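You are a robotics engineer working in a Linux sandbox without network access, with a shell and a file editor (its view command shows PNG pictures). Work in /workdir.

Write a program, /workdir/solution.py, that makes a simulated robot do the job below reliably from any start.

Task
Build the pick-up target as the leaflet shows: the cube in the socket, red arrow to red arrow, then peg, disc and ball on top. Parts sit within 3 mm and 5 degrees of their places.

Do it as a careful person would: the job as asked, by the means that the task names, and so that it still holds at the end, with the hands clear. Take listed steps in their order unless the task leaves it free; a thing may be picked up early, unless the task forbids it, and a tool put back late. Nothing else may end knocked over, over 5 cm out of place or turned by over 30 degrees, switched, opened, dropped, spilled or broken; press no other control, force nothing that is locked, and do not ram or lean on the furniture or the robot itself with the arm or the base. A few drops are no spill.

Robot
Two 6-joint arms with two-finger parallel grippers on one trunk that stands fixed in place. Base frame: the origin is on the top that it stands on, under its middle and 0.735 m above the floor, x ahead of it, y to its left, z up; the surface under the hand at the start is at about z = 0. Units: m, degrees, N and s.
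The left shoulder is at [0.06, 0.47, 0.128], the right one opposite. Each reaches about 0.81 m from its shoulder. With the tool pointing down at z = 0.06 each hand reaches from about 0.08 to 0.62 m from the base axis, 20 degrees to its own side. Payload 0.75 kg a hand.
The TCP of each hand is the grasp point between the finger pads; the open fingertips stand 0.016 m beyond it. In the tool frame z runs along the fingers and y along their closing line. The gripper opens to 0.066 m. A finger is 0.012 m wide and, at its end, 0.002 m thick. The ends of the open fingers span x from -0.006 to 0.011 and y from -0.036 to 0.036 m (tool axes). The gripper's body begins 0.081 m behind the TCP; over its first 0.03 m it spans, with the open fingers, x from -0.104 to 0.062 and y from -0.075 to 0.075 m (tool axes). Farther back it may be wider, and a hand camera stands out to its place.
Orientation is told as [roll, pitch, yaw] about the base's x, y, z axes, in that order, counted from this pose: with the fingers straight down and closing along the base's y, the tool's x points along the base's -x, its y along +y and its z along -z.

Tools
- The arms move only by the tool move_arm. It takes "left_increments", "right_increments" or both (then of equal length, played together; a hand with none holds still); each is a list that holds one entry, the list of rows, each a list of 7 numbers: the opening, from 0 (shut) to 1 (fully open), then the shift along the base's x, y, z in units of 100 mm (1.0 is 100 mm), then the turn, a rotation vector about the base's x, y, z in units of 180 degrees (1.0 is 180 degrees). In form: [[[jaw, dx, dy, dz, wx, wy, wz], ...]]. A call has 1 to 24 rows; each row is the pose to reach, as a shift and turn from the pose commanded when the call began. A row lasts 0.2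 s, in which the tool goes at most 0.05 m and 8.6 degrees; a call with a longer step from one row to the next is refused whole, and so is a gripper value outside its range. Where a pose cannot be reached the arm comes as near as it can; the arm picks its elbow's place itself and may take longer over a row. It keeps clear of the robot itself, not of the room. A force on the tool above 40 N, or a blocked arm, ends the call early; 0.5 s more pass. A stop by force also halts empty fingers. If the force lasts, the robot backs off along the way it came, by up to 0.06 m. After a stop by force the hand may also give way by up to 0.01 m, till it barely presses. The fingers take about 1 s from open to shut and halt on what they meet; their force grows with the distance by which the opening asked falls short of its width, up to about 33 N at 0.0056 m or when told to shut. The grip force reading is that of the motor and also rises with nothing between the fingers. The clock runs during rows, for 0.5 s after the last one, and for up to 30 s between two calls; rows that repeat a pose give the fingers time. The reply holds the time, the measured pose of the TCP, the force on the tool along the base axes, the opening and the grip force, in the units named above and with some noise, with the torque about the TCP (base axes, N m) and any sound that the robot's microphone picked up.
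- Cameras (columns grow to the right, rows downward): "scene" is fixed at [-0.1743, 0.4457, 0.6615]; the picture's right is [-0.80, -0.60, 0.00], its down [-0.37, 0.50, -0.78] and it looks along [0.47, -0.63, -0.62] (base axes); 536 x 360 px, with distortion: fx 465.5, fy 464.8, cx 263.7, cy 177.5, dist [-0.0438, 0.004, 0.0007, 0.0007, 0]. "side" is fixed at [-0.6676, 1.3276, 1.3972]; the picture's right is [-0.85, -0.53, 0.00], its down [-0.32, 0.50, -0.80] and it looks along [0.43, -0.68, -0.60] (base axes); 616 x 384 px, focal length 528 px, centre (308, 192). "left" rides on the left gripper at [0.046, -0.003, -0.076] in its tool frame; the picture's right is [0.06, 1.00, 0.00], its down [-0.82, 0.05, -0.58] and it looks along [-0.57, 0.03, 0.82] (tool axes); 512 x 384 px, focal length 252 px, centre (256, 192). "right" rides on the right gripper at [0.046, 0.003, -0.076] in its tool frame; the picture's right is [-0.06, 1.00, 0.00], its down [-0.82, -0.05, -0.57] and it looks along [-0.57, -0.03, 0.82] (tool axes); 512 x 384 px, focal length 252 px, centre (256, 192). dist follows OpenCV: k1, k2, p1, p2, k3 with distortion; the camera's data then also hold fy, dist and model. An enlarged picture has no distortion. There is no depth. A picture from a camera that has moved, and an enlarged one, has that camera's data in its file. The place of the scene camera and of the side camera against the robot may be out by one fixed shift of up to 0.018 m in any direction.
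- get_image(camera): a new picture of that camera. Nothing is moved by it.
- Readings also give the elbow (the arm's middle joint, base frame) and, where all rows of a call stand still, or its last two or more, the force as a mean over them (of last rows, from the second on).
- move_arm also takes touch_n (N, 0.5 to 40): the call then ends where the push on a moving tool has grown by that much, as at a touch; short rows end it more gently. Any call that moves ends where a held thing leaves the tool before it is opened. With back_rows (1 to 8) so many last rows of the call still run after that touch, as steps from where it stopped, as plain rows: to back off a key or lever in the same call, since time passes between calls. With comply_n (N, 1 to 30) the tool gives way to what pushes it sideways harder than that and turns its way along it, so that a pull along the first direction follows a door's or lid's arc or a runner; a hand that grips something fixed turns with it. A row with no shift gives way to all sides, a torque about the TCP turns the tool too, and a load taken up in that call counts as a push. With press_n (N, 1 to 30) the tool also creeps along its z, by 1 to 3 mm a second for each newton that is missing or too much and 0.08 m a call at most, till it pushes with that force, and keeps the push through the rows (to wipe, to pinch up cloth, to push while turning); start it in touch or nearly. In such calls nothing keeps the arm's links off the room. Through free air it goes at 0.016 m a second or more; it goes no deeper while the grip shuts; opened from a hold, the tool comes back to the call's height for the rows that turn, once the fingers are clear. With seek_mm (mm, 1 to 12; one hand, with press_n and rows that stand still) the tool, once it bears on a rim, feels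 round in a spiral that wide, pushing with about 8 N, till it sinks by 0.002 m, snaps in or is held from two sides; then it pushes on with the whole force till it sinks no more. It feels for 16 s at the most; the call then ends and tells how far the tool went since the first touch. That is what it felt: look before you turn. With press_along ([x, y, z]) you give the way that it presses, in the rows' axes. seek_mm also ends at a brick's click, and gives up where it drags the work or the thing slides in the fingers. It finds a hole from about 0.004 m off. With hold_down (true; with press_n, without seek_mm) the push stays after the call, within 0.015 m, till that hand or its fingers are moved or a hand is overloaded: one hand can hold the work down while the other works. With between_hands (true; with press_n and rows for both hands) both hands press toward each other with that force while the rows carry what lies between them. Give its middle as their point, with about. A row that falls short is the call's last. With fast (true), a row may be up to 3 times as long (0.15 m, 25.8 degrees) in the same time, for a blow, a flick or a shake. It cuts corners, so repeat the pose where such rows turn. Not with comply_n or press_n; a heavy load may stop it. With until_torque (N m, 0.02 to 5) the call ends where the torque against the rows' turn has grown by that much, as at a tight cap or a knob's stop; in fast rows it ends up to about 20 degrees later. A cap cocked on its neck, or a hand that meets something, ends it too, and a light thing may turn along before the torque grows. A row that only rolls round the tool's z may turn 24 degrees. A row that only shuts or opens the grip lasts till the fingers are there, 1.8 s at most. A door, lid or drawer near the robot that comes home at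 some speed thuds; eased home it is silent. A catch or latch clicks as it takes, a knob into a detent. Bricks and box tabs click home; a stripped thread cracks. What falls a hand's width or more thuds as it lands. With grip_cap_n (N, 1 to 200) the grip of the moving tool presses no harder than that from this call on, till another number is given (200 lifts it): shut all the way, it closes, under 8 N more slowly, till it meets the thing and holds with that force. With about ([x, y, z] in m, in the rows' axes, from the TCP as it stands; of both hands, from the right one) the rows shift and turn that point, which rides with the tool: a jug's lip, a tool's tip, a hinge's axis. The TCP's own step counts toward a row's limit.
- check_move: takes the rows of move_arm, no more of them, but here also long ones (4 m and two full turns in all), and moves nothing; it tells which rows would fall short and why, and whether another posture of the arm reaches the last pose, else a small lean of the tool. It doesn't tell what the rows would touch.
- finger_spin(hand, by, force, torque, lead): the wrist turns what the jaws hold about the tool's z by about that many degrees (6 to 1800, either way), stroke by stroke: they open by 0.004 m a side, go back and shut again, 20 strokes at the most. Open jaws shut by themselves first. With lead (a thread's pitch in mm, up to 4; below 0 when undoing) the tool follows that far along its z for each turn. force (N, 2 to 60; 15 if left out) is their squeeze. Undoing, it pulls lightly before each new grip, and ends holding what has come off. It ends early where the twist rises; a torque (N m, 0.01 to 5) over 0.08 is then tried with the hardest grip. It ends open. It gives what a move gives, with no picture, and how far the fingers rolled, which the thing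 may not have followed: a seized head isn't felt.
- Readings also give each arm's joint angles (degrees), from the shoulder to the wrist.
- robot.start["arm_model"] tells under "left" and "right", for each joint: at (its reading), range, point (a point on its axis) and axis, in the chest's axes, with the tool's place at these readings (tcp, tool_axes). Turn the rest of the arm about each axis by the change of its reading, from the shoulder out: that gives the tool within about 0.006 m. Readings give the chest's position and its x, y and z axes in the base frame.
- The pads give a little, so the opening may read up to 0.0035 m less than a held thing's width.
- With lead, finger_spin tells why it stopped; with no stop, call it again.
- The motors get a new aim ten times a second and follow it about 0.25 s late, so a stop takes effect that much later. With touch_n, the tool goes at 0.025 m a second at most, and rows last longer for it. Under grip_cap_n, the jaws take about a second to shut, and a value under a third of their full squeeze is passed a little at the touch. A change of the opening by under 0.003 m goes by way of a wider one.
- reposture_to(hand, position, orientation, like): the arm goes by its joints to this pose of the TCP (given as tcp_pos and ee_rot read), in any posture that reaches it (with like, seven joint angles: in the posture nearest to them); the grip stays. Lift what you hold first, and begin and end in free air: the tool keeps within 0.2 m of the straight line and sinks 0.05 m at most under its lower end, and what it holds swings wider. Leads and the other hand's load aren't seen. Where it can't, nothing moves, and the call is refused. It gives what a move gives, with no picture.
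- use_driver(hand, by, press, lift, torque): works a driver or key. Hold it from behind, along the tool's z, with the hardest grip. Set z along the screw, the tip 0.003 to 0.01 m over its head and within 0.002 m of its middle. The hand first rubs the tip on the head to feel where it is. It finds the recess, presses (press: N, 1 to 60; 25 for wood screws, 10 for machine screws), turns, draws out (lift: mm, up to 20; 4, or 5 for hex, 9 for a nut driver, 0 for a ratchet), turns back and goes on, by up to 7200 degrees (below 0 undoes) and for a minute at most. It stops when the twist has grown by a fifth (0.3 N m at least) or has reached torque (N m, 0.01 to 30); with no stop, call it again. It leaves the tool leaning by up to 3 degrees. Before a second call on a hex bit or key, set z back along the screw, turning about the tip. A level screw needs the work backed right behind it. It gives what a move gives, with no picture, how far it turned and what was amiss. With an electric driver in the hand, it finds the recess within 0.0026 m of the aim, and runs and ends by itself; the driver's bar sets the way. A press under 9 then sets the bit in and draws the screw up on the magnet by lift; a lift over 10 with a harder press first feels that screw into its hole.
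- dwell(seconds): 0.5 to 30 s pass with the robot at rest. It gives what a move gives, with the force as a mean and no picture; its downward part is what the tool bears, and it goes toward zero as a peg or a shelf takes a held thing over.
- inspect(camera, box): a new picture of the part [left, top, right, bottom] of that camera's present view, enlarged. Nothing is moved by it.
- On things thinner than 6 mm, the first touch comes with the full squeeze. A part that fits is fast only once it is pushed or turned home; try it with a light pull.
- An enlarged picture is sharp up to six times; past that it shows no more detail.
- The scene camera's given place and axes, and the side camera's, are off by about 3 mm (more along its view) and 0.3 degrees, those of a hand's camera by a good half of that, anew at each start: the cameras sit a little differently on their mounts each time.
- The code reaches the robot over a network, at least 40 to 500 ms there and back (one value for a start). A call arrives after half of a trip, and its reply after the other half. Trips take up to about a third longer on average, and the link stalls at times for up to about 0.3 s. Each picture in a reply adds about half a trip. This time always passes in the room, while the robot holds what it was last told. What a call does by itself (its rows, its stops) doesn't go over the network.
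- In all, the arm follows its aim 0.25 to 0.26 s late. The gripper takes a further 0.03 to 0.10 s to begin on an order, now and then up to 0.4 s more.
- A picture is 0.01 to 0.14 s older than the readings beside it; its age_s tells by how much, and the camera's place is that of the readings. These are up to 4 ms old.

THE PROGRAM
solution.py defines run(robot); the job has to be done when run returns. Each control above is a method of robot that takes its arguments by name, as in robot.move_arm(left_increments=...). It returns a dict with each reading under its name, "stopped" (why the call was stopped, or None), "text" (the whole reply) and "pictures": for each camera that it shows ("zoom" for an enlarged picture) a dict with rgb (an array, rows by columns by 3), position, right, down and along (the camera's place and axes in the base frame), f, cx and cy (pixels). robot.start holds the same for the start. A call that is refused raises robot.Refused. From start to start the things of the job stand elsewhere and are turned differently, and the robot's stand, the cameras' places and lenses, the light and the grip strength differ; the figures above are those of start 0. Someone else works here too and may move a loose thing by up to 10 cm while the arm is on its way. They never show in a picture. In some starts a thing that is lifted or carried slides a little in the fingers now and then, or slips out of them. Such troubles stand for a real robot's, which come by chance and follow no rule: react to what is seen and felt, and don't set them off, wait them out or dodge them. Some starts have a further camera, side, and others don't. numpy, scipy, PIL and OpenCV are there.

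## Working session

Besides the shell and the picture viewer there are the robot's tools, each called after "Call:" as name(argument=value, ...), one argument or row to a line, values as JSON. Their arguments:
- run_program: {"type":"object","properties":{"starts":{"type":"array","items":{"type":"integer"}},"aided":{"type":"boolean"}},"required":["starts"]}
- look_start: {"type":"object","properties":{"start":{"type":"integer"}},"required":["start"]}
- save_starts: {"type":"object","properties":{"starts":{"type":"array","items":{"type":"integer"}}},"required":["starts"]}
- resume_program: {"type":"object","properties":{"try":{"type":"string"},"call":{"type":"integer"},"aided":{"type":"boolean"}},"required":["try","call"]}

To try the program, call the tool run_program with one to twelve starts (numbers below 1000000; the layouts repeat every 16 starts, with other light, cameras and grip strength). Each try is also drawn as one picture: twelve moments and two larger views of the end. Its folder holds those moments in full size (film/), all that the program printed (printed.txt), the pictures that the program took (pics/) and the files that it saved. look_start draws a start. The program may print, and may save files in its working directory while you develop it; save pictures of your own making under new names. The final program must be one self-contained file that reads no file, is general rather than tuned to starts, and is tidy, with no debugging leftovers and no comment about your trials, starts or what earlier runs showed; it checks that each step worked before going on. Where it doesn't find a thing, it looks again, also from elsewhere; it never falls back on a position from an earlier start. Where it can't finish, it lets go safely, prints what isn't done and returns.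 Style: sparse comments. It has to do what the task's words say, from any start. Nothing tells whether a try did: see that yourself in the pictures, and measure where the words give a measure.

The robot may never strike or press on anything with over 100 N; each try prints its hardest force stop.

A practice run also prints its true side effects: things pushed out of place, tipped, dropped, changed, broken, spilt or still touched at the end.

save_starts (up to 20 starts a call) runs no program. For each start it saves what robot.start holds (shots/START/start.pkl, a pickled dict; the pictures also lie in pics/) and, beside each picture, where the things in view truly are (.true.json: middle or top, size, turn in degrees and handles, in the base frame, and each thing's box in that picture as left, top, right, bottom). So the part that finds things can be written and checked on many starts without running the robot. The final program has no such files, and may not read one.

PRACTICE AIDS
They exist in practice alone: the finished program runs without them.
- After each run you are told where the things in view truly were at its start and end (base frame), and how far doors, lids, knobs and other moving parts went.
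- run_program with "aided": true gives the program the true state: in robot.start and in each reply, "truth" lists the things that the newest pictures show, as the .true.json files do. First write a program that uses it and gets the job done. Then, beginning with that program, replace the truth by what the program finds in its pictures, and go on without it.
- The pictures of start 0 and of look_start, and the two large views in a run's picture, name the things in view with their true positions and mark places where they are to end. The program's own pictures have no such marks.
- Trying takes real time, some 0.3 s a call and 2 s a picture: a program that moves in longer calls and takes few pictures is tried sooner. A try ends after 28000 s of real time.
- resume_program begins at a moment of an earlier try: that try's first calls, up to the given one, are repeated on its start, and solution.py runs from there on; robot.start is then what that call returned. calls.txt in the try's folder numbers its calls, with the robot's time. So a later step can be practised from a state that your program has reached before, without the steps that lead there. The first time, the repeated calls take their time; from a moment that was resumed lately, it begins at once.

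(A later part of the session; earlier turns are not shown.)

```bash
cd /workdir && cat src/c_arm.py src/d_plan.py
```

```text
# ---------------------------------------------------------------- the arms

SIDES = {"left": -1.0, "right": 1.0}
UPPER_ARM, ELBOW_OFFSET, FOREARM, HAND = 0.3, 0.05955, 0.3, 0.1997
LIMITS = np.array([[-170, -95, 26, -110, 14, -168], [170, 66, 172, 110, 120, 168]], float)
FULL_OPENING = 0.066
HAND_CAMERA = np.array([0.046, 0, -0.076])
# Friction leaves each joint this many degrees behind its command.
JOINT_LAG = np.array([0.2, 0.85, 0.4, 0.2, 0.28, 0.25])
SHOULDER = np.eye(6)[1]


def shoulder_of(side):
    return np.array([0.06, -0.47 * SIDES[side], 0.128])


def links(side, q):
    """Poses of the elbow and of the tool."""
    s, q = SIDES[side], np.asarray(q, float)
    elbow = shift(*shoulder_of(side)) @ turn(2, s * q[..., 0]) @ turn(1, q[..., 1]) @ shift(ELBOW_OFFSET, 0, UPPER_ARM)
    elbow = elbow @ turn(1, q[..., 2])
    wrist = elbow @ shift(z=FOREARM) @ turn(2, s * q[..., 3]) @ turn(1, q[..., 4]) @ turn(2, s * q[..., 5])
    return elbow, wrist @ shift(z=HAND)


def forward(side, q):
    return links(side, q)[1]


def joints(side, T):
    """Joint angles for tool poses, with the elbow up; beyond reach the arm comes out stretched."""
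    s = SIDES[side]
    w = T[..., :3, 3] - HAND * T[..., :3, 2] - shoulder_of(side)
    out, upper = np.hypot(w[..., 0], w[..., 1]), np.hypot(UPPER_ARM, ELBOW_OFFSET)
    bend = np.arccos(np.clip((out ** 2 + w[..., 2] ** 2 - upper ** 2 - FOREARM ** 2) / (2 * upper * FOREARM), -1, 1))
    lean = np.arctan2(out, w[..., 2]) - np.arctan2(FOREARM * np.sin(bend), upper + FOREARM * np.cos(bend))
    bearing, crook = np.arctan2(w[..., 1], w[..., 0]), np.arctan2(ELBOW_OFFSET, UPPER_ARM)
    M = turn(1, -np.degrees(lean + bend)) @ turn(2, -np.degrees(bearing)) @ T
    return np.degrees(np.stack([
        s * bearing, lean - crook, bend + crook, s * np.arctan2(M[..., 1, 2], M[..., 0, 2]),
        np.arccos(np.clip(M[..., 2, 2], -1, 1)), s * np.arctan2(M[..., 2, 1], -M[..., 2, 0])], -1))


def finger_corners(opening, s):
    inner = opening / 2
    return np.r_[grid((-0.004, 0.007), (s * inner, s * (inner + 0.003)), (0.016,)),
                 grid((-0.028, 0.028), (s * inner, s * (inner + 0.023)), (-0.052,))]


def hand_points(opening):
    """Points on the gripper in the tool frame, and the room that each of them needs."""
    fingers = [corners[:4] + share * (corners[4:] - corners[:4])
               for corners in (finger_corners(opening, s) for s in (-1, 1)) for share in np.linspace(0, 1, 8)]
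    fingers = np.concatenate(fingers + [(f[:2] + f[2:]) / 2 for f in fingers])
    body = np.r_[grid((-0.028, 0, 0.028), np.linspace(-0.072, 0.072, 9), (-0.072, -0.11)),
                 grid((-0.1, -0.08, -0.055), (-0.018, 0.018), (-0.087, -0.13)),
                 grid((0.04, 0.056), (-0.01, 0.01), (-0.07, -0.09))]
    wrist = grid((0,), (0,), (-0.14, -0.17, -0.2))
    return np.r_[fingers, body, wrist], np.r_[np.zeros(len(fingers)), np.full(len(body), 0.008), np.full(3, 0.05)]


def mounting(error):
    return nudged(np.eye(4), np.r_[np.radians(error[6:9]), error[9:12] / 1000])


def camera_correction(side, q, error):
    """Takes the hand camera's pose as read to its true pose."""
    return forward(side, q + error[:6]) @ mounting(error) @ inverse(forward(side, q))


def sighting(arm, found):
    """A view of the plate as the uncorrected readings tell it, with the weight that it deserves."""
    as_read = inverse(camera_correction(arm.side, arm.q, arm.error)) @ found.T
    spread = inverse(found.information + stiffness((5,) * 3, (0.02,) * 3)) + inverse(stiffness((0.15, 0.15, 0.1), (0.0003,) * 3))
    return arm.side, arm.q, as_read, np.linalg.cholesky(inverse(spread)).T


def solve_errors(arms, sightings, seen):
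    """Sets the arms' errors so that all sightings agree on one plate near the one seen, and returns that."""
    usual = np.r_[0.5, 0.7, 0.7, 3, 3, 3, 0.25, 0.25, 0.25, 2, 2, 2]

    def plate_at(x):
        return shift(seen[0, 3] + x[0] / 1000, seen[1, 3] + x[1] / 1000, PLATE_TOP) @ turn(2, heading(seen) + x[2])

    def misses(x):
        errors, plate = dict(zip(arms, x[3:].reshape(2, 12))), plate_at(x)
        return np.concatenate([weight @ offset(camera_correction(side, q, errors[side]) @ T, plate)
                               for side, q, T, weight in sightings] + [x / np.r_[10, 10, 0.6, usual, usual]])

    x = least_squares(misses, np.concatenate([np.zeros(3)] + [arm.error for arm in arms.values()]),
                      loss="soft_l1", f_scale=2, max_nfev=15).x
    for arm, error in zip(arms.values(), x[3:].reshape(2, 12)):
        arm.error = error
    return plate_at(x)


class Arm:
    """Moves one arm along joint paths, commanding ahead by the lag that friction gives each joint."""

    def __init__(self, robot, side):
        self.robot, self.side = robot, side
        self.error = np.zeros(12)  # of the joint readings (degrees) and the camera's mount (degrees, mm)
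        self.read(robot.start)
        sag = np.clip(self.q[1] + self.q[2] + self.q[4] - 180, 0, 1.5) * np.array([0, 0.6, 0.4, 0, 0, 0])
        self.command = self.q - sag
        self.lead = np.array([-sag - JOINT_LAG, -sag + JOINT_LAG])
        self.opening = FULL_OPENING
        self.load, self.in_hand = None, None
        self.among_things = False

    def read(self, reply):
        rotation = Rotation.from_euler("xyz", reply[self.side + "_ee_rot"], degrees=True).as_matrix()
        self.q = joints(self.side, pose(rotation, reply[self.side + "_tcp_pos"]) @ DOWN)
        self.width = reply[self.side + "_gripper_width"]

    def tool_at(self, q):
        return forward(self.side, q + self.error[:6])

    def joints_for(self, T):
        return joints(self.side, T) - self.error[:6]

    @property
    def tool(self):
        return self.tool_at(self.q)

    def holds(self, name):
        return abs(self.width - PARTS[name].width + 0.001) < 0.005

    def place_of(self, point, q=None):
        return apply(self.tool_at(self.q if q is None else q), point[None])[..., 0, :]

    def tool_for(self, goal, like):
        """The tool pose that puts the held part at goal; a round part keeps the turn that it has with like."""
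        T = goal if self.load == "cube" else like @ self.in_hand
        if self.load != "ball":
            T = aimed(T, T[:3, 2], goal[:3, 2])
        return pose(T[:3, :3], goal[:3, 3]) @ inverse(self.in_hand)

    def send(self, commands):
        """Plays commanded joint angles as rows, cut to the length that a row may have."""
        last, poses = self.command, []
        for q in commands:
            step = offset(forward(self.side, q), forward(self.side, last))
            pieces = int(max(np.linalg.norm(step[:3]) / np.radians(7), np.linalg.norm(step[3:]) / 0.042)) + 1
            poses += [last + (q - last) * (k + 1) / pieces for k in range(pieces)]
            last = q
        jaw = float(np.clip(self.opening / FULL_OPENING, 0, 1))
        for first in range(0, len(poses), 24):
            start, chunk = forward(self.side, self.command), poses[first:first + 24]
            steps = [offset(forward(self.side, q), start) for q in chunk]
            rows = [[jaw] + (step[3:] * 10).tolist() + (step[:3] / np.pi).tolist() for step in steps]
            try:
                reply = self.robot.move_arm(**{self.side + "_increments": [rows]})
            except self.robot.Refused as refusal:
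                raise Trouble(f"a move of the {self.side} arm was refused: {refusal}")
            self.read(reply)
            self.command = self.q + self.lead.mean(0) if reply["stopped"] else chunk[-1]
            if self.load and not self.holds(self.load):
                name, self.load = self.load, None
                raise Trouble(f"the {name} slipped out of the fingers")
            if reply["stopped"]:
                raise Trouble(f"the {self.side} arm was stopped: {reply['stopped']}")

    def follow(self, path, free=True):
        """Goes through these joint readings. In free air the lag is learnt from where it ends."""
        at, command = self.q.copy(), self.command.copy()
        start, way, commands = self.q, np.zeros(6, int), []
        for q in path:
            moving = np.abs(q - at) > 0.02
            way = np.where(moving, np.sign(q - at), way).astype(int)
            at = np.where(moving, q, at)
            command = np.where(moving, q + np.where(way > 0, self.lead[1], self.lead[0]), command)
            commands.append(command)
        self.send(commands)
        if free:
            miss = np.clip(at - self.q, -1, 1) * (way != 0)
            far = np.abs(at - start).max() > 4
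            for row, sign in enumerate((-1, 1)):
                self.lead[row] += miss * np.where(way == sign, 0.6, 0.5 * far)
            middle, half = self.lead.mean(0), np.diff(self.lead, axis=0)[0] / 2
            self.lead = middle + np.outer((-1, 1), np.clip(half, 0.3 * JOINT_LAG, 1.8 * JOINT_LAG))

    def line(self, T, pace=0.012, free=True):
        """Moves the tool straight to T, by pace in a row."""
        start = self.tool
        step = offset(T, start)
        count = int(max(np.linalg.norm(step[3:]) / pace, np.linalg.norm(step[:3]) / np.radians(4))) + 1
        path = self.joints_for(np.array([nudged(start, step * (k + 1) / count) for k in range(count)]))
        if path[:, 2].min() + self.error[2] < 15 or np.abs(np.diff(np.r_[[self.q], path], axis=0)).max() > 45:
            raise Trouble(f"the {self.side} arm cannot go straight to its aim")
        self.follow(list(path) + [path[-1]], free)

    def settle(self, T, tolerance, tries):
        """Corrects until the TCP stands within the tolerance of T."""
        for _ in range(tries):
            miss = offset(T, self.tool)
            if np.linalg.norm(miss[3:]) < tolerance and np.linalg.norm(miss[:3]) < np.radians(1.5):
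                break
            self.follow([self.joints_for(T)] * 2)

    def lowered(self, q, point, z):
        """The readings at which the shoulder alone has brought a point of the tool to the height z."""
        for _ in range(2):
            here, there = self.place_of(point, q + np.outer((0, 0.1), SHOULDER))[:, 2]
            q = q + SHOULDER * 0.1 * (z - here) / (there - here)
        return q

    def poise(self, T, point, sideways, gap):
        """Stands a gap above T, so that lowering by the shoulder alone brings a point of the tool to its place."""
        aim = apply(T, point[None])[0]

        def miss(q):
            return (aim - self.place_of(point, self.lowered(q, point, aim[2])))[:2]

        for attempt in range(14):
            q = self.q.copy()
            there = self.lowered(q, point, aim[2])
            askew = np.linalg.norm(offset(T, self.tool_at(there))[:3]) > np.radians(1)
            # The first small move after a long one takes up the joints' slack, so one is always made.
            if attempt and not askew and np.hypot(*miss(q)) < sideways:
                break
            if askew:
                wanted = self.joints_for(T)
                q = np.where((np.abs(wanted - there) > 0.25) & (SHOULDER == 0), wanted, q)
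            slopes = np.array([miss(q) - miss(q + 0.1 * np.eye(6)[joint]) for joint in (0, 2)]).T / 0.1
            step = np.clip(np.linalg.solve(slopes, miss(q)), -3, 3)
            size = np.abs(step) * np.linalg.norm(slopes, axis=0)
            q[[0, 2]] += step * ((size > 0.7 * sideways) | (size == size.max()))
            if not 0.6 * gap < self.place_of(point, q)[2] - aim[2] < 2 * gap:
                q = self.lowered(q, point, aim[2] + 1.3 * gap)
            self.follow([q] * 2)

    def lower(self, point, z):
        """Lowers a point of the tool by the shoulder alone, which moves without jumps."""
        self.follow(np.linspace(self.q, self.lowered(self.q, point, z), 7)[1:], False)

    def press_down(self, z):
        """Lowers the tool to about the height z, until it sinks no more."""
        for _ in range(8):
            before = self.tool[2, 3]
            self.line(shift(z=-np.clip(before - z + 0.003, 0.003, 0.012)) @ self.tool, 0.004, False)
            if before - self.tool[2, 3] < 0.001:
                break

    def relax(self):
        self.send([self.q + self.lead.mean(0)] * 2)

    def set_jaws(self, opening):
        self.opening = opening
        self.send([self.command] * 3)


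# ---------------------------------------------------------------- planning

# What it costs to set a part down and take it again, against an awkward or cramped grip.
HANDLING = 3.5
APPROACH = 0.075
Move = namedtuple("Move", "cost name arm start grip goal")
# The robot's own camera mast and arm bases.
FIXTURES = ([Solid(shift(), (0.05, 0.11)), Solid(shift(z=0.05) @ turn(1, -13) @ shift(z=0.3), (0.03, 0.3))]
            + [Solid(shift(0.06, 0.47 * s), half) for s in (-1, 1) for half in ((0.075, 0.16), (0.11, 0.02))])


def make_grips(name):
    """Tool poses in the part's frame by side, turn about its axis and slant; the cost of each slant at the seat."""
    yaws = turn(2, np.arange(0, 360, 15))
    turns = {"cube": CUBE_TURNS[:, None], "disc": np.array([yaws, DOWN @ yaws])}.get(name, yaws[None])
    tilts, backs = grid((-40, -30, -20, -10, 0, 8, 15, 22, 30, 40, 50), (0, 0.014) if name == "peg" else (0,)).T
    slants = turn(1, -tilts) @ DOWN
    slants[:, :3, 3] = PARTS[name].grip * UP - backs[:, None] * slants[:, :3, 2]
    cost = (tilts / 40) ** 2 if name == "ball" else ((tilts - 8) / 20) ** 2 + backs / 0.007
    if name in ("peg", "disc"):
        cost += np.maximum(-tilts, 0) / 5  # the fingers would hide what lies below
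    return turns[:, :, None] @ slants, cost


GRIPS, SLANT_COSTS = ({name: make_grips(name)[k] for name in PARTS} for k in (0, 1))


def opening_for(name):
    return min(PARTS[name].width + 0.022, FULL_OPENING)


def rise_for(name):
    return PARTS[name].entry + 0.03


def clearances(arm, q, opening, solids, load=np.zeros((0, 3))):
    """For each set of readings, the room to the nearest thing and to the ground."""
    points, needed = hand_points(opening)
    elbow, tool = links(arm.side, q + arm.error[:6])
    forearm = grid((0,), (0,), np.linspace(0, FOREARM, 7))
    world = np.concatenate([apply(tool, np.r_[points, load]), apply(elbow, forearm)], 1)
    needed = np.r_[needed, np.zeros(len(load)), np.full(len(forearm), 0.045)]
    room = [np.full(len(q), 0.1), (world[..., 2] - needed).min(1)]
    for solid in solids:
        near = solid.distance(world[:, ::-5]).min(1) < 0.13
        if near.any():
            nearest = room[solid.ground]
            nearest[near] = np.minimum(nearest[near], (solid.distance(world[near]) - needed).min(1))
    return room


def posture_cost(q):
    within = ((q > LIMITS[0]) & (q < LIMITS[1])).all(-1)
    strain = (np.maximum(55 - q[..., 2], 0) / 22) ** 2 + (np.maximum(35 - q[..., 4], 0) / 20) ** 2
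    return np.where(within, strain + (q[..., 3] / 50) ** 2 + 0.3 * (q[..., 5] / 120) ** 2, np.inf)


def stand_costs(arm, name, tools, solids):
    """The cost of taking or setting a part with each of these tool poses, by posture and room."""
    shape, tools = tools.shape[:-2], tools.reshape(-1, 4, 4)
    cost = np.full(len(tools), np.inf)
    usable = np.flatnonzero((tools[:, 2, 2] < -0.55) & (np.abs(tools[:, 2, 1]) < 0.62))
    for k in np.array_split(usable, len(usable) // 150 + 1) if len(usable) else []:
        T = tools[k]
        stages = [T, shift(z=rise_for(name)) @ T] + [T @ shift(z=-d) for d in (0.02, 0.045, APPROACH)]
        q = arm.joints_for(np.stack(stages, 1))
        cost[k] = posture_cost(q).max(1) + 1 + T[:, 2, 2] + (T[:, 2, 1] / 0.15) ** 2
        cost[k[np.abs(q - q[:, :1]).max((1, 2)) > 60]] = np.inf
        k, q = k[np.isfinite(cost[k])], q[np.isfinite(cost[k])]
        if len(k):
            room, ground = (c.reshape(len(k), -1).min(1) for c in clearances(arm, q.reshape(-1, 6), opening_for(name), solids))
            crowding = 4 * (np.maximum(0.022 - room, 0) / 0.016) ** 3 + (np.maximum(0.005 - ground, 0) / 0.003) ** 2
            cost[k] += np.where((room > 0.0015) & (ground > 0.0008), crowding, np.inf)
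    return cost.reshape(shape)


def grip_costs(arms, name, places, solids):
    """The cost of every grip of a part, by place, arm and grip."""
    tools = np.array(places)[:, None, None, None] @ GRIPS[name]
    return np.stack([stand_costs(arm, name, tools, solids) for arm in arms], 1)


def merged(name, costs):
    """The least cost among grips that differ only by a turn which the part's shape does not show."""
    return costs.min((-2, -1) if name == "ball" else -2, keepdims=True)


def with_onward_costs(name, rest_costs, seat_costs):
    """Adds to the cost of setting a part down at each rest that of the moves from there to its seat."""
    onward = merged(name, seat_costs)
    for _ in range(3):
        total = rest_costs + (rest_costs + onward).min((1, 2, 3, 4), keepdims=True) + HANDLING
        onward = np.minimum(onward, merged(name, total).min(0))
    return total


def best_move(arms, name, T, solids, goals, goal_costs):
    """The cheapest way for one arm to take a part at T and set it at one of the goals."""
    starts = [T, T @ DOWN] if name == "peg" else [T]
    total = grip_costs(arms, name, starts, solids)[:, None] + merged(name, goal_costs)
    k = np.unravel_index(total.argmin(), total.shape)
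    return Move(total[k], name, arms[k[2]], starts[k[0]], GRIPS[name][k[3:]], goals[k[1]])


def rests(name, T, spots):
    """Poses of a part on these spots of the bench that are no less upright than T."""
    if name == "cube":
        turns = [turn(2, yaw) @ R for yaw in (0, 30, 60) for R in CUBE_TURNS]
    else:
        turns = [np.eye(4)] + [DOWN] * (name == "disc") + [turn(2, yaw) @ turn(1, 90) for yaw in range(0, 360, 30)]
    upright = 1 if name == "ball" else abs(T[2, 2]) if name == "peg" else T[2, 2]
    turns = [set_down(name, R) for R in turns if R[2, 2] > upright - 0.6]
    return [shift(*spot[:2]) @ R for spot in spots[:max(5, 150 // len(turns))] for R in turns]


def route(arm, end, solids):
    """A joint path to the readings end that keeps clear of the solids."""
    pace = {None: 0.03, "ball": 0.012}.get(arm.load, 0.018)

    def sampled(stops):
        path = []
        for a, b in zip(stops, stops[1:]):
            tools = arm.tool_at(np.linspace(a, b, 7))
            steps = np.array([offset(*pair) for pair in zip(tools[1:], tools)]).reshape(-1, 2, 3)
            count = int((np.linalg.norm(steps, axis=2) / (np.radians(6), pace)).max(1).sum()) + 1
            path += list(np.linspace(a, b, count + 1)[1:])

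    def withdrawn(q, up, inward):
        T = arm.tool_at(q)
        home = unit((shoulder_of(arm.side) - T[:3, 3]) * (1, 1, 0))
        return arm.joints_for(shift(*(up * UP + inward * home)) @ T)

    load = np.zeros((0, 3))
    if arm.load:
        points = SHAPES[arm.load].contours[0].points
        load = apply(arm.in_hand, points[::len(points) // 40 + 1])
    start, opening = arm.q, max(arm.width, arm.opening)
    ends = np.minimum(*clearances(arm, np.array([start, end]), opening, solids, load))
    options = [[start, end]]
    for up, inward in itertools.product((0, 0.03, 0.07, 0.12, 0.18), (0, 0.05, 0.12, 0.2)):
        a, b = withdrawn(start, up, inward), withdrawn(end, up, inward)
        first, last = withdrawn(start, min(up, 0.05), 0), withdrawn(end, min(up, 0.05), 0)
        options += [[start, a, end], [start, b, end], [start, a, b, end], [start, first, a, b, last, end]]
    options = [stops for stops in options if all(np.isfinite(posture_cost(q)) for q in stops[1:-1])]
    best, best_spare = None, -np.inf
    for path in sorted((sampled(stops) for stops in options), key=len):
        room = np.minimum(*clearances(arm, path, opening, solids, load))
        tips = arm.tool_at(path)[:, :3, 3]
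        away = [np.linalg.norm(tips - arm.tool_at(q)[:3, 3], axis=1) for q in (start, end)]
        wanted = np.minimum(0.03, np.minimum(*(e - 0.004 + 0.2 * d for e, d in zip(ends, away))))
        spare = (room - wanted).min()
        if spare > best_spare:
            best, best_spare = path, spare
        if spare >= 0:
            break
    if best_spare < -0.018:
        raise Trouble(f"there is no clear way for the {arm.side} arm")
    return list(best) + [end]
```

```bash
cd /workdir && cat src/e_job.py
```

```text
# ---------------------------------------------------------------- looking

class Scene:
    """Keeps where the things are, and measures them with the cameras."""

    def __init__(self, robot, arms):
        self.robot, self.arms = robot, arms
        self.fixed_cameras = {name: np.eye(4) for name in ("scene", "side") if name in robot.start["pictures"]}
        self.sizes = {name: np.array(p["rgb"].shape[1::-1]) for name, p in robot.start["pictures"].items()}
        self.lenses = {}
        self.at = {}

    def solids(self, *without):
        return [s for name, T in self.at.items() if name not in without for s in solids_of(name, T)] + FIXTURES

    def occluders(self, name):
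        held = [s for arm in self.arms.values() if arm.load not in (None, name)
                for s in solids_of(arm.load, arm.tool @ arm.in_hand)]
        return self.solids(name) + held

    def view(self, camera, picture):
        if camera in self.fixed_cameras:
            return View(picture, self.fixed_cameras[camera])
        arm = self.arms[camera]
        view = View(picture, camera_correction(camera, arm.q, arm.error))
        for s in (-1, 1):
            root = grid((-0.02, 0.029), s * (arm.width / 2 + np.array([0, 0.03])), (-0.052, -0.06))
            for corners in (finger_corners(arm.width, s), root):
                view.cover(apply(arm.tool, corners), view.f * 0.018)
        return view

    def carrier(self, camera):
        return self.arms[camera].tool if camera in self.arms else self.fixed_cameras[camera]

    def whole(self, camera):
        view = self.view(camera, self.robot.get_image(camera=camera)["pictures"][camera])
        self.lenses[camera] = (inverse(self.carrier(camera)) @ view.T, view.f, view.centre)
        return view

    def close_up(self, camera, points, margin):
        """An enlarged picture around these points, or None if they are out of the camera's view."""
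        if camera not in self.lenses:
            self.whole(camera)
        mount, f, centre = self.lenses[camera]
        c, size = apply(inverse(self.carrier(camera) @ mount), points), self.sizes[camera]
        if c[:, 2].min() < 0.015:
            return None
        pixels, pad = c[:, :2] / c[:, 2:] * f + centre, margin * f / c[:, 2].mean()
        low, high = np.maximum(pixels.min(0) - pad, 0), np.minimum(pixels.max(0) + pad, size)
        if (high - low).min() < 8:
            return None
        extent = size * np.clip(((high - low) / size).max(), 0.19, 0.98)
        low = np.clip((low + high - extent) / 2, 0, size - extent)
        box = [int(v) for v in np.r_[low, low + extent]]
        return self.view(camera, self.robot.inspect(camera=camera, box=box)["pictures"]["zoom"])

    def track(self, camera, name, T, span, slack=1.0):
        """Measures a thing that should be within span of T, and tilted from it by about slack at most."""
        view = self.close_up(camera, apply(T, np.concatenate([c.points for c in SHAPES[name].contours])), span + 0.004)
        if view is None:
            return NO_FIT
        others = self.occluders(name)
        prior = stiffness((slack, slack, 8), np.minimum((0.02, 0.02, 0.002 + 0.002 * slack), 1.5 * span))
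        guesses = slide(view, name, T, span, others, True)[0], T
        best = max((fit(view, name, guess, prior, others) for guess in guesses), key=lambda f: f.score)
        return with_marks(view, name, best, others)

    def spot(self, camera, name, likely=(), askew=False):
        """Searches the likely places and the whole picture of one camera for a thing."""
        view = self.whole(camera)
        reach = {"leaflet": 0, "plate": 0.085, "peg": 0.05}.get(name, 0.035) + 0.01 * askew
        best = NO_FIT
        for place in list(likely) + candidates(view, name, self.at):
            close = self.close_up(camera, place[:3, 3] + globe(reach, 40), 0.012) if reach else view
            if close is not None:
                found = identify(close, name, place, self.occluders(name), askew)
                if found.score > best.score and found.seen > 0.3:
                    best = found
            if best.score > 0.72:
                break
        return best

    def is_still_there(self, name, tolerance):
        """Asks the fixed cameras whether a thing is where it was."""
        for camera in self.fixed_cameras if name in self.at else ():
            found = self.track(camera, name, self.at[name], 0.012)
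            if found.score > 0.6 and found.seen > 0.3:
                distance, turned = apart(name, as_marked(name, found), self.at[name])
                return distance < tolerance and turned < 10
        return False

    def measure_load(self, arm):
        """Measures how the part sits in the fingers, where it may have slid or swung."""
        name, tool, others = arm.load, arm.tool, self.occluders(arm.load)
        T, points = tool @ arm.in_hand, SHAPES[name].contours[0].points
        prior, reaches = stiffness((2, 12, 3), (0.006, 0.002, 0.008), tool[:3, :3]), (12, 8, 5, 3, 2, 2)
        view = self.close_up(arm.side, apply(T, points), 0.008)
        best = NO_FIT if view is None else fit(view, name, T, prior, others, reaches)
        if best.score < 0.7:
            view = self.close_up(arm.side, apply(T, points), 0.025) or self.whole(arm.side)
            for sunk, swung in itertools.product((0, 0.008, 0.016, 0.026), (0, -12, 12, -28, 28)):
                guess = slide(view, name, shift(z=-sunk) @ tool @ turn(1, swung) @ arm.in_hand, 0.006, others)[0]
                best = max(best, fit(view, name, guess, prior, others, reaches), key=lambda f: f.score)
                if best.score > 0.8:
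                    break
        if best.score < 0.45:
            raise Trouble(f"the {name} cannot be made out in the fingers")
        arm.in_hand = inverse(tool) @ best.T

    def seat_of(self, name):
        part = PARTS[name]
        return shift(*apply(self.at[part.base], part.seat * UP[None])[0]) @ turn(2, heading(self.at["plate"]))

    def measure_base(self, arm, name, span):
        """Measures the thing that a part goes on, and tells whether its place is known."""
        base = PARTS[name].base
        # Little of the peg or the disc shows below the next part, so the cube has to tell where they stand.
        inferred = base in ("peg", "disc") and self.measure_base(arm, "peg", span)
        if inferred:
            for below in ("peg", base):
                self.at[below] = self.seat_of(below)
        found = self.track(arm.side, base, self.at[base], PARTS[name].play / 2 if inferred else span, 0.5)
        seen = found.score > (0.7 if inferred else 0.55) and found.seen > 0.15
        if seen:
            self.at[base] = found.T
        return seen or inferred

    def is_seated(self, arm, name):
        """Measures a part against the thing below it from where the hand is."""
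        tolerance = 0.003 if self.measure_base(arm, name, 0.005) else 0.005
        found = self.track(arm.side, name, self.at[name], 0.008, 2)
        if found.score < 0.55:
            return False
        self.at[name], seat = as_marked(name, found), self.seat_of(name)
        miss = (found.T - seat)[:3, 3]
        if max(np.hypot(*miss[:2]), abs(miss[2])) > tolerance or apart(name, self.at[name], seat)[1] > 5:
            return False
        self.at[name] = pose(seat[:3, :3], np.r_[found.T[:2, 3], seat[2, 3]])
        return True

    def free_spots(self, name, near):
        """Places on the bench with room for a part and for the hand, the handiest first."""
        plate = self.at["plate"][:3, 3]
        spots = grid(np.arange(0.11, plate[0] + 0.14, 0.02), plate[1] + np.arange(-0.3, 0.31, 0.02), (0.015,))
        room = np.min([solid.distance(spots) for solid in self.solids(name)], 0)
        cost = (np.maximum(0.1 - room, 0) / 0.03) ** 2 + 5 * np.linalg.norm(spots - near, axis=1) + 3 * np.abs(spots[:, 1])
        cost[(room < 0.055) | (np.linalg.norm(spots - plate, axis=1) < 0.14)] = np.inf
        chosen = []
        while len(chosen) < 10 and np.isfinite(cost.min()):
            chosen.append(spots[cost.argmin()])
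            cost[np.linalg.norm(spots - chosen[-1], axis=1) < 0.07] = np.inf
        if not chosen:
            raise Trouble(f"there is no free spot for the {name}")
        return chosen


# ---------------------------------------------------------------- the job

class Job:
    def __init__(self, robot):
        self.arms = {side: Arm(robot, side) for side in SIDES}
        self.scene = Scene(robot, self.arms)
        self.at = self.scene.at
        self.calibrated = False
        self.built = []
        self.missed = Counter()

    # ------------------------------------------------------------ getting about

    def obstacles(self, *without):
        """What the arms have to keep clear of; nothing is known of the room behind the leaflet."""
        solids = self.scene.solids(*without)
        if "leaflet" in self.at:
            solids.append(Solid(shift(self.at["leaflet"][0, 3] + 0.3), (0.2, 1, 1)))
        return solids

    def go(self, arm, T):
        hands = [Solid(other.tool @ shift(z=-0.1), (0.11, 0.12)) for other in self.arms.values() if other is not arm]
        arm.follow(route(arm, arm.joints_for(T), self.obstacles() + hands))

    def park(self, arm):
        T = shift(0.38, shoulder_of(arm.side)[1], 0.2) @ DOWN
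        if np.linalg.norm((arm.tool - T)[:3, 3]) > 0.05:
            self.go(arm, T)

    def travel(self, arm, T):
        for other in self.arms.values():
            if other is not arm:
                self.park(other)
        self.go(arm, T)

    def look_at(self, arm, target, roll, tilt, distance, glance=13):
        """Goes to a clear pose near the one asked for, where the target lies glance off the hand's axis."""
        line = target - shoulder_of(arm.side)
        options = grid(roll + np.arange(-30, 31, 15), np.arange(-10, 51, 6), distance + np.array([0, 0.04, 0.08]))
        tools = (shift(*target) @ turn(2, np.degrees(np.arctan2(line[1], line[0]))) @ turn(1, -options[:, 1])
                 @ turn(2, options[:, 0]) @ DOWN)
        ahead = HAND_CAMERA + options[:, 2:] * turn(1, -glance)[:3, 2]
        tools[:, :3, 3] -= (tools[:, :3, :3] @ ahead[..., None])[..., 0]
        q = arm.joints_for(tools)
        cost = (((options - (roll, tilt, distance)) / (25, 20, 0.06)) ** 2).sum(1) + posture_cost(q)
        cost[np.minimum(*clearances(arm, q, FULL_OPENING, self.obstacles())) < 0.04] = np.inf
        if np.isinf(cost.min()):
            return False
        arm.opening = FULL_OPENING
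        self.travel(arm, tools[cost.argmin()])
        return True

    def nearer_first(self, T):
        return sorted(self.arms.values(), key=lambda arm: np.linalg.norm(shoulder_of(arm.side) - T[:3, 3]))

    # ------------------------------------------------------------ finding

    def search(self, cameras, name, likely=()):
        """Notes where a thing is, if one of these cameras sees it."""
        best = NO_FIT
        for askew in (False, True) if name in PARTS and self.calibrated else (False,):
            for camera in cameras:
                if best.score < 0.72:
                    found = self.scene.spot(camera, name, likely, askew)
                    best = found if found.score - 0.1 * askew > best.score else best
        if best.score > (0.4 if name == "leaflet" else 0.55):
            self.at[name] = levelled(name, best.T, 5)
        return name in self.at

    def find(self, name):
        """Looks for a thing with the fixed cameras, then with the hands' cameras from several places."""
        self.at.pop(name, None)
        likely = [self.scene.seat_of(name)] if self.calibrated and name == self.next_part() else []
        if self.missed[name] % 3 < 2 and self.search(self.scene.fixed_cameras, name, likely):
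            return
        for bearing, out, z in ((65, 0.27, 0.25), (30, 0.24, 0.28), (95, 0.25, 0.22), (-5, 0.22, 0.28)):
            for side, arm in self.arms.items():
                lookout = shift(*shoulder_of(side)[:2], z) @ turn(2, SIDES[side] * bearing) @ shift(out) @ turn(1, 12) @ DOWN
                arm.opening = FULL_OPENING
                with suppress(Trouble):
                    self.travel(arm, lookout)
                if self.search([side], name, likely):
                    return
        self.missed[name] += 1
        raise Trouble(f"the {name} is nowhere to be seen")

    def find_holder(self):
        foot = shift(*self.at["peg"][:2, 3])
        view = self.scene.close_up("scene", foot[:3, 3] + ring(0.12, 0), 0.0)
        found = NO_FIT if view is None else identify(view, "holder", foot, self.scene.occluders("holder"))
        if found.score > 0.4:
            self.at["holder"] = levelled("holder", found.T, 6)

    def find_marked_face(self):
        """Looks round a cube that has tumbled; if its marks show from no side, they are underneath."""
        T = self.at["cube"]
        votes = -0.1 * (T @ CUBE_TURNS)[:, 2, 2]
        stands = [(arm.side, roll) for roll in (0, 120, -120) for arm in self.nearer_first(T)]
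        for camera, roll in [(camera, None) for camera in self.scene.fixed_cameras] + stands:
            if votes.max() < 0.5 and (roll is None or self.look_at(self.arms[camera], T[:3, 3], roll, 0, 0.2, 35)):
                found = self.scene.track(camera, "cube", T, 0.012, 2)
                votes += found.marks if found.score > 0.5 else 0
        self.at["cube"] = T @ CUBE_TURNS[votes.argmax()]

    def examine(self, name):
        """Goes to look whether a part sits in its place."""
        seat = self.scene.seat_of(name)
        return any(self.look_at(arm, seat[:3, 3], 0, 20, 0.19) and self.scene.is_seated(arm, name)
                   for arm in self.nearer_first(seat))

    def take_stock(self):
        """Checks the top of what is built, and finds the loose parts anew if they are not where they were."""
        while self.built and not self.scene.is_still_there(self.built[-1], 0.008) and not self.examine(self.built[-1]):
            del self.at[self.built.pop()]
            self.get_clear()
        for name in SEARCH_ORDER:
            if name not in self.built and not self.scene.is_still_there(name, 0.012):
                self.get_clear()
                self.find(name)
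        name = self.next_part()
        if name == "cube" and self.at[name][2, 2] < 0.7:
            self.find_marked_face()
        if name and apart(name, self.at[name], self.scene.seat_of(name))[0] < 0.012 and self.examine(name):
            self.built.append(name)
            self.get_clear()
            self.take_stock()

    # ------------------------------------------------------------ calibrating

    def calibrate(self):
        """Finds the errors of the joint readings and of the cameras' places from several views of the plate."""
        for name in ("leaflet", "plate") + SEARCH_ORDER:
            self.find(name)
        plate, sightings, votes = self.at["plate"], [], np.zeros(len(QUARTERS))
        for side, arm in self.arms.items():
            before = len(sightings)
            for stand in ((0, 0, 0.29), (60, 0, 0.23), (0, 28, 0.23), (-60, 0, 0.23), (0, 5, 0.21)):
                if not self.look_at(arm, plate[:3, 3], *stand):
                    continue
                found = self.scene.track(side, "plate", plate, *((0.05, 5) if len(sightings) == before else (0.02, 3)))
                if found.score > 0.6:
                    votes += found.marks
                    sightings.append(sighting(arm, found))
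                    plate = solve_errors(self.arms, sightings, self.at["plate"])
            if len(sightings) < before + 2:
                self.missed["plate"] += 1
                raise Trouble(f"the {side} hand did not get a good view of the plate")
        self.get_clear()
        plate = plate @ QUARTERS[votes.argmax()]
        correction = shift(*(plate - self.at["plate"])[:3, 3])
        self.at.update({name: correction @ T for name, T in self.at.items()}, plate=plate)
        for camera, T in self.scene.fixed_cameras.items():
            found = self.scene.track(camera, "plate", plate, 0.04, 4)
            self.scene.fixed_cameras[camera] = (shift(*(plate - found.T)[:3, 3]) if found.score > 0.5 else correction) @ T
        for name in SEARCH_ORDER:
            self.find(name)
        self.find_holder()
        self.calibrated = True

    # ------------------------------------------------------------ choosing the next move

    def next_part(self):
        return next((name for name in PARTS if name not in self.built), None)

    def resting_places(self, name, T):
        return rests(name, T, self.scene.free_spots(name, T[:3, 3]))

    def move_to_seat(self, name, *ignored):
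        """The move that brings a part to its seat, or to a rest from which that is easier."""
        arms, T, solids = list(self.arms.values()), self.at[name], self.obstacles(name, *ignored)
        goals = [self.scene.seat_of(name)]
        costs = grip_costs(arms, name, goals, solids) + SLANT_COSTS[name]
        move = best_move(arms, name, T, solids, goals, costs)
        if move.cost > HANDLING + 1:
            detours = self.resting_places(name, T)
            costs = np.r_[costs, with_onward_costs(name, grip_costs(arms, name, detours, solids), costs)]
            move = best_move(arms, name, T, solids, goals + detours, costs)
        return move._replace(goal=None) if move.goal is goals[0] else move

    def move_aside(self, name):
        arms, T, solids = list(self.arms.values()), self.at[name], self.obstacles(name)
        goals = self.resting_places(name, T)
        distances = np.linalg.norm(np.array(goals)[:, :3, 3] - T[:3, 3], axis=1).reshape(-1, 1, 1, 1, 1)
        return best_move(arms, name, T, solids, goals, grip_costs(arms, name, goals, solids) + 5 * distances)

    def gets_boxed_in(self, name):
        """Whether a part lies so near the socket that it would be hard to take once its turn has come."""
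        arms, solids, T = list(self.arms.values()), self.obstacles(name), self.at["plate"]
        tower = []
        for below in itertools.takewhile(lambda other: other != name, PARTS):
            T = T @ shift(z=PARTS[below].seat)
            tower += solids_of(below, T)
        now, later = (grip_costs(arms, name, [self.at[name]], s).min() for s in (solids, solids + tower))
        return later > now + 0.6 * HANDLING

    def plan(self):
        name = self.next_part()
        move = self.move_to_seat(name)
        for other in PARTS:
            if other == name or other in self.built:
                continue
            nearest = min(apart(other, self.at[other], self.at[thing])[0] for thing in (name, "plate"))
            if nearest < 0.16 and (self.gets_boxed_in(other)
                                   or move.cost > HANDLING and self.move_to_seat(name, other).cost + HANDLING < move.cost):
                aside = self.move_aside(other)
                if np.isfinite(aside.cost):
                    return aside
        if np.isinf(move.cost):
            del self.at[name]
            self.missed[name] += 1
            raise Trouble(f"no way is found to take the {name}")
        return move

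    # ------------------------------------------------------------ taking and setting

    def watch(self, arm, name, expected, span):
        """Measures a part while the hand closes in on it; it may have been moved meanwhile."""
        found = self.scene.track(arm.side, name, self.at[name], span, 2)
        if found.score > 0.55:
            self.at[name] = levelled(name, as_marked(name, found), 4)
            distance, turned = apart(name, self.at[name], expected)
            if distance < 0.018 and turned < 12:
                return self.at[name]
        self.back_off(arm)
        del self.at[name]
        if not self.search([arm.side], name):
            self.missed[name] += 1
        raise Trouble(f"the {name} is not where it was")

    def pick(self, move):
        name, arm, grip = move.name, move.arm, move.grip
        self.at[name] = move.start
        arm.opening = opening_for(name)
        self.travel(arm, move.start @ grip @ shift(z=-APPROACH))
        T = self.watch(arm, name, move.start, 0.018)
        arm.among_things = True
        arm.line(T @ grip @ shift(z=-0.04), 0.008)
        T = self.watch(arm, name, move.start, 0.008)
        arm.settle(T @ grip @ shift(z=-0.04), 0.003, 2)
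        arm.line(T @ grip, 0.007)
        T = self.watch(arm, name, move.start, 0.008)
        arm.settle(T @ grip, 0.002, 4)
        arm.set_jaws(0.0)
        del self.at[name]
        self.missed[name] = 0
        if not arm.holds(name):
            raise Trouble(f"the fingers did not close on the {name}")
        arm.load, arm.in_hand = name, inverse(arm.tool) @ T
        arm.in_hand[1, 3] = 0
        arm.line(shift(z=rise_for(name)) @ arm.tool, 0.007)
        self.scene.measure_load(arm)

    def choose_stand(self, arm, goals):
        """The best of the goals, and the tool pose for it, with the part as it now sits in the fingers."""
        name, extra = arm.load, 0
        if name == "ball":
            turns = GRIPS[name][0] @ pose(arm.in_hand[:3, :3])
            turns[..., :3, 3] = 0
            turns, extra = turns.reshape(-1, 4, 4), np.tile(SLANT_COSTS[name], len(turns))
        else:
            turns = turn(2, np.arange(0, 360, 360 if name == "cube" else 5))
        tools = np.array(goals)[:, None] @ turns @ inverse(arm.in_hand)
        cost = stand_costs(arm, name, tools, self.obstacles()) + extra
        if np.isinf(cost.min()):
            raise Trouble(f"the {name} cannot be set down as it is held")
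        k = np.unravel_index(cost.argmin(), cost.shape)
        return goals[k[0]], tools[k]

    def insert(self, arm):
        """Sets the held part into its seat, aiming anew each time that it catches on the rim."""
        name, part, gap = arm.load, PARTS[arm.load], 0.0035
        stand = self.choose_stand(arm, [self.scene.seat_of(name)])[1]
        for aside in (0, 0.02, 0.04):
            self.travel(arm, shift(z=rise_for(name) + aside / 2) @ stand @ shift(-aside))
            self.scene.measure_load(arm)
            if self.scene.measure_base(arm, name, 0.008):
                break
        else:
            raise Trouble(f"the {part.base} is not where it was")
        for attempt in range(8):
            arm.line(shift(z=part.entry + gap + 0.003) @ arm.tool_for(self.scene.seat_of(name), stand), 0.006)
            self.scene.measure_load(arm)
            self.scene.measure_base(arm, name, 0.003)
            # After three misses the aim is spread round the measured place.
            spread = turn(2, 144 * attempt)[:3, 0] * 0.0012 * (attempt > 2)
            seated = shift(*spread) @ arm.tool_for(self.scene.seat_of(name), stand)
            tip = apply(arm.in_hand, -part.half_height * (name != "ball") * UP[None])[0]
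            home = apply(seated, tip[None])[0, 2]
            arm.poise(shift(z=part.entry - 0.001) @ seated, tip, part.play, gap + 0.001)
            arm.lower(tip, home + max(part.entry - 0.008, -0.002))
            if arm.place_of(tip)[2] - home < part.entry - 0.004 and name != "ball":
                arm.press_down(seated[2, 3])
            left = arm.place_of(tip)[2] - home
            if left < max(part.entry / 2, 0.004):
                return self.release(arm)
            arm.line(shift(z=part.entry - left + gap + 0.003) @ arm.tool, 0.004, False)
        raise Trouble(f"the {name} does not go in")

    def set_aside(self, arm, goals):
        goal, stand = self.choose_stand(arm, goals)
        self.travel(arm, shift(z=rise_for(arm.load)) @ stand)
        with suppress(Trouble):
            self.scene.measure_load(arm)
        stand = arm.tool_for(goal, stand)
        arm.line(shift(z=0.008) @ stand, 0.007)
        arm.settle(shift(z=0.008) @ stand, 0.004, 2)
        arm.press_down(stand[2, 3])
        self.release(arm)

    def release(self, arm):
        arm.relax()
        self.at[arm.load], arm.load = levelled(arm.load, arm.tool @ arm.in_hand, 15), None
        self.back_off(arm)

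    def back_off(self, arm):
        if arm.among_things:
            arm.among_things = False
            if arm.opening < arm.width:
                arm.set_jaws(min(arm.width + 0.022, FULL_OPENING))
            arm.line(arm.tool @ shift(z=-0.06), 0.008)

    def get_clear(self):
        """Sets down what a hand still holds, and takes both hands out of the way."""
        for arm in self.arms.values():
            if arm.load:
                arm.line(shift(z=0.02) @ arm.tool, 0.007)
                self.set_aside(arm, self.resting_places(arm.load, arm.tool @ arm.in_hand))
            self.back_off(arm)
        for arm in sorted(self.arms.values(), key=lambda arm: -arm.tool[2, 3]):
            self.park(arm)

    # ------------------------------------------------------------ the whole

    def advance(self):
        move = self.plan()
        name, arm = move.name, move.arm
        self.pick(move)
        if move.goal is not None:
            self.set_aside(arm, [move.goal])
            return
        self.insert(arm)
        if not self.scene.is_seated(arm, name):
            raise Trouble(f"the {name} is not seen to sit in its place")
        self.built.append(name)

    def work(self):
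        for _ in range(24):
            try:
                if not self.calibrated:
                    self.calibrate()
                self.get_clear()
                self.take_stock()
                if self.next_part() is None:
                    self.get_clear()
                    return True
                self.advance()
            except Trouble as trouble:
                print(f"{trouble}; looking again".capitalize())
        return False

    def give_up(self):
        with suppress(Trouble):
            self.get_clear()
        for arm in self.arms.values():
            if arm.load:
                with suppress(Trouble):
                    for _ in range(3):
                        arm.press_down(0.0)
                    self.release(arm)
        print("Not done:", ", ".join(f"the {name} is not in its place" for name in PARTS if name not in self.built))


def run(robot):
    job = Job(robot)
    if job.work():
        print("Cube, peg, disc and ball sit in their places.")
    else:
        job.give_up()
```

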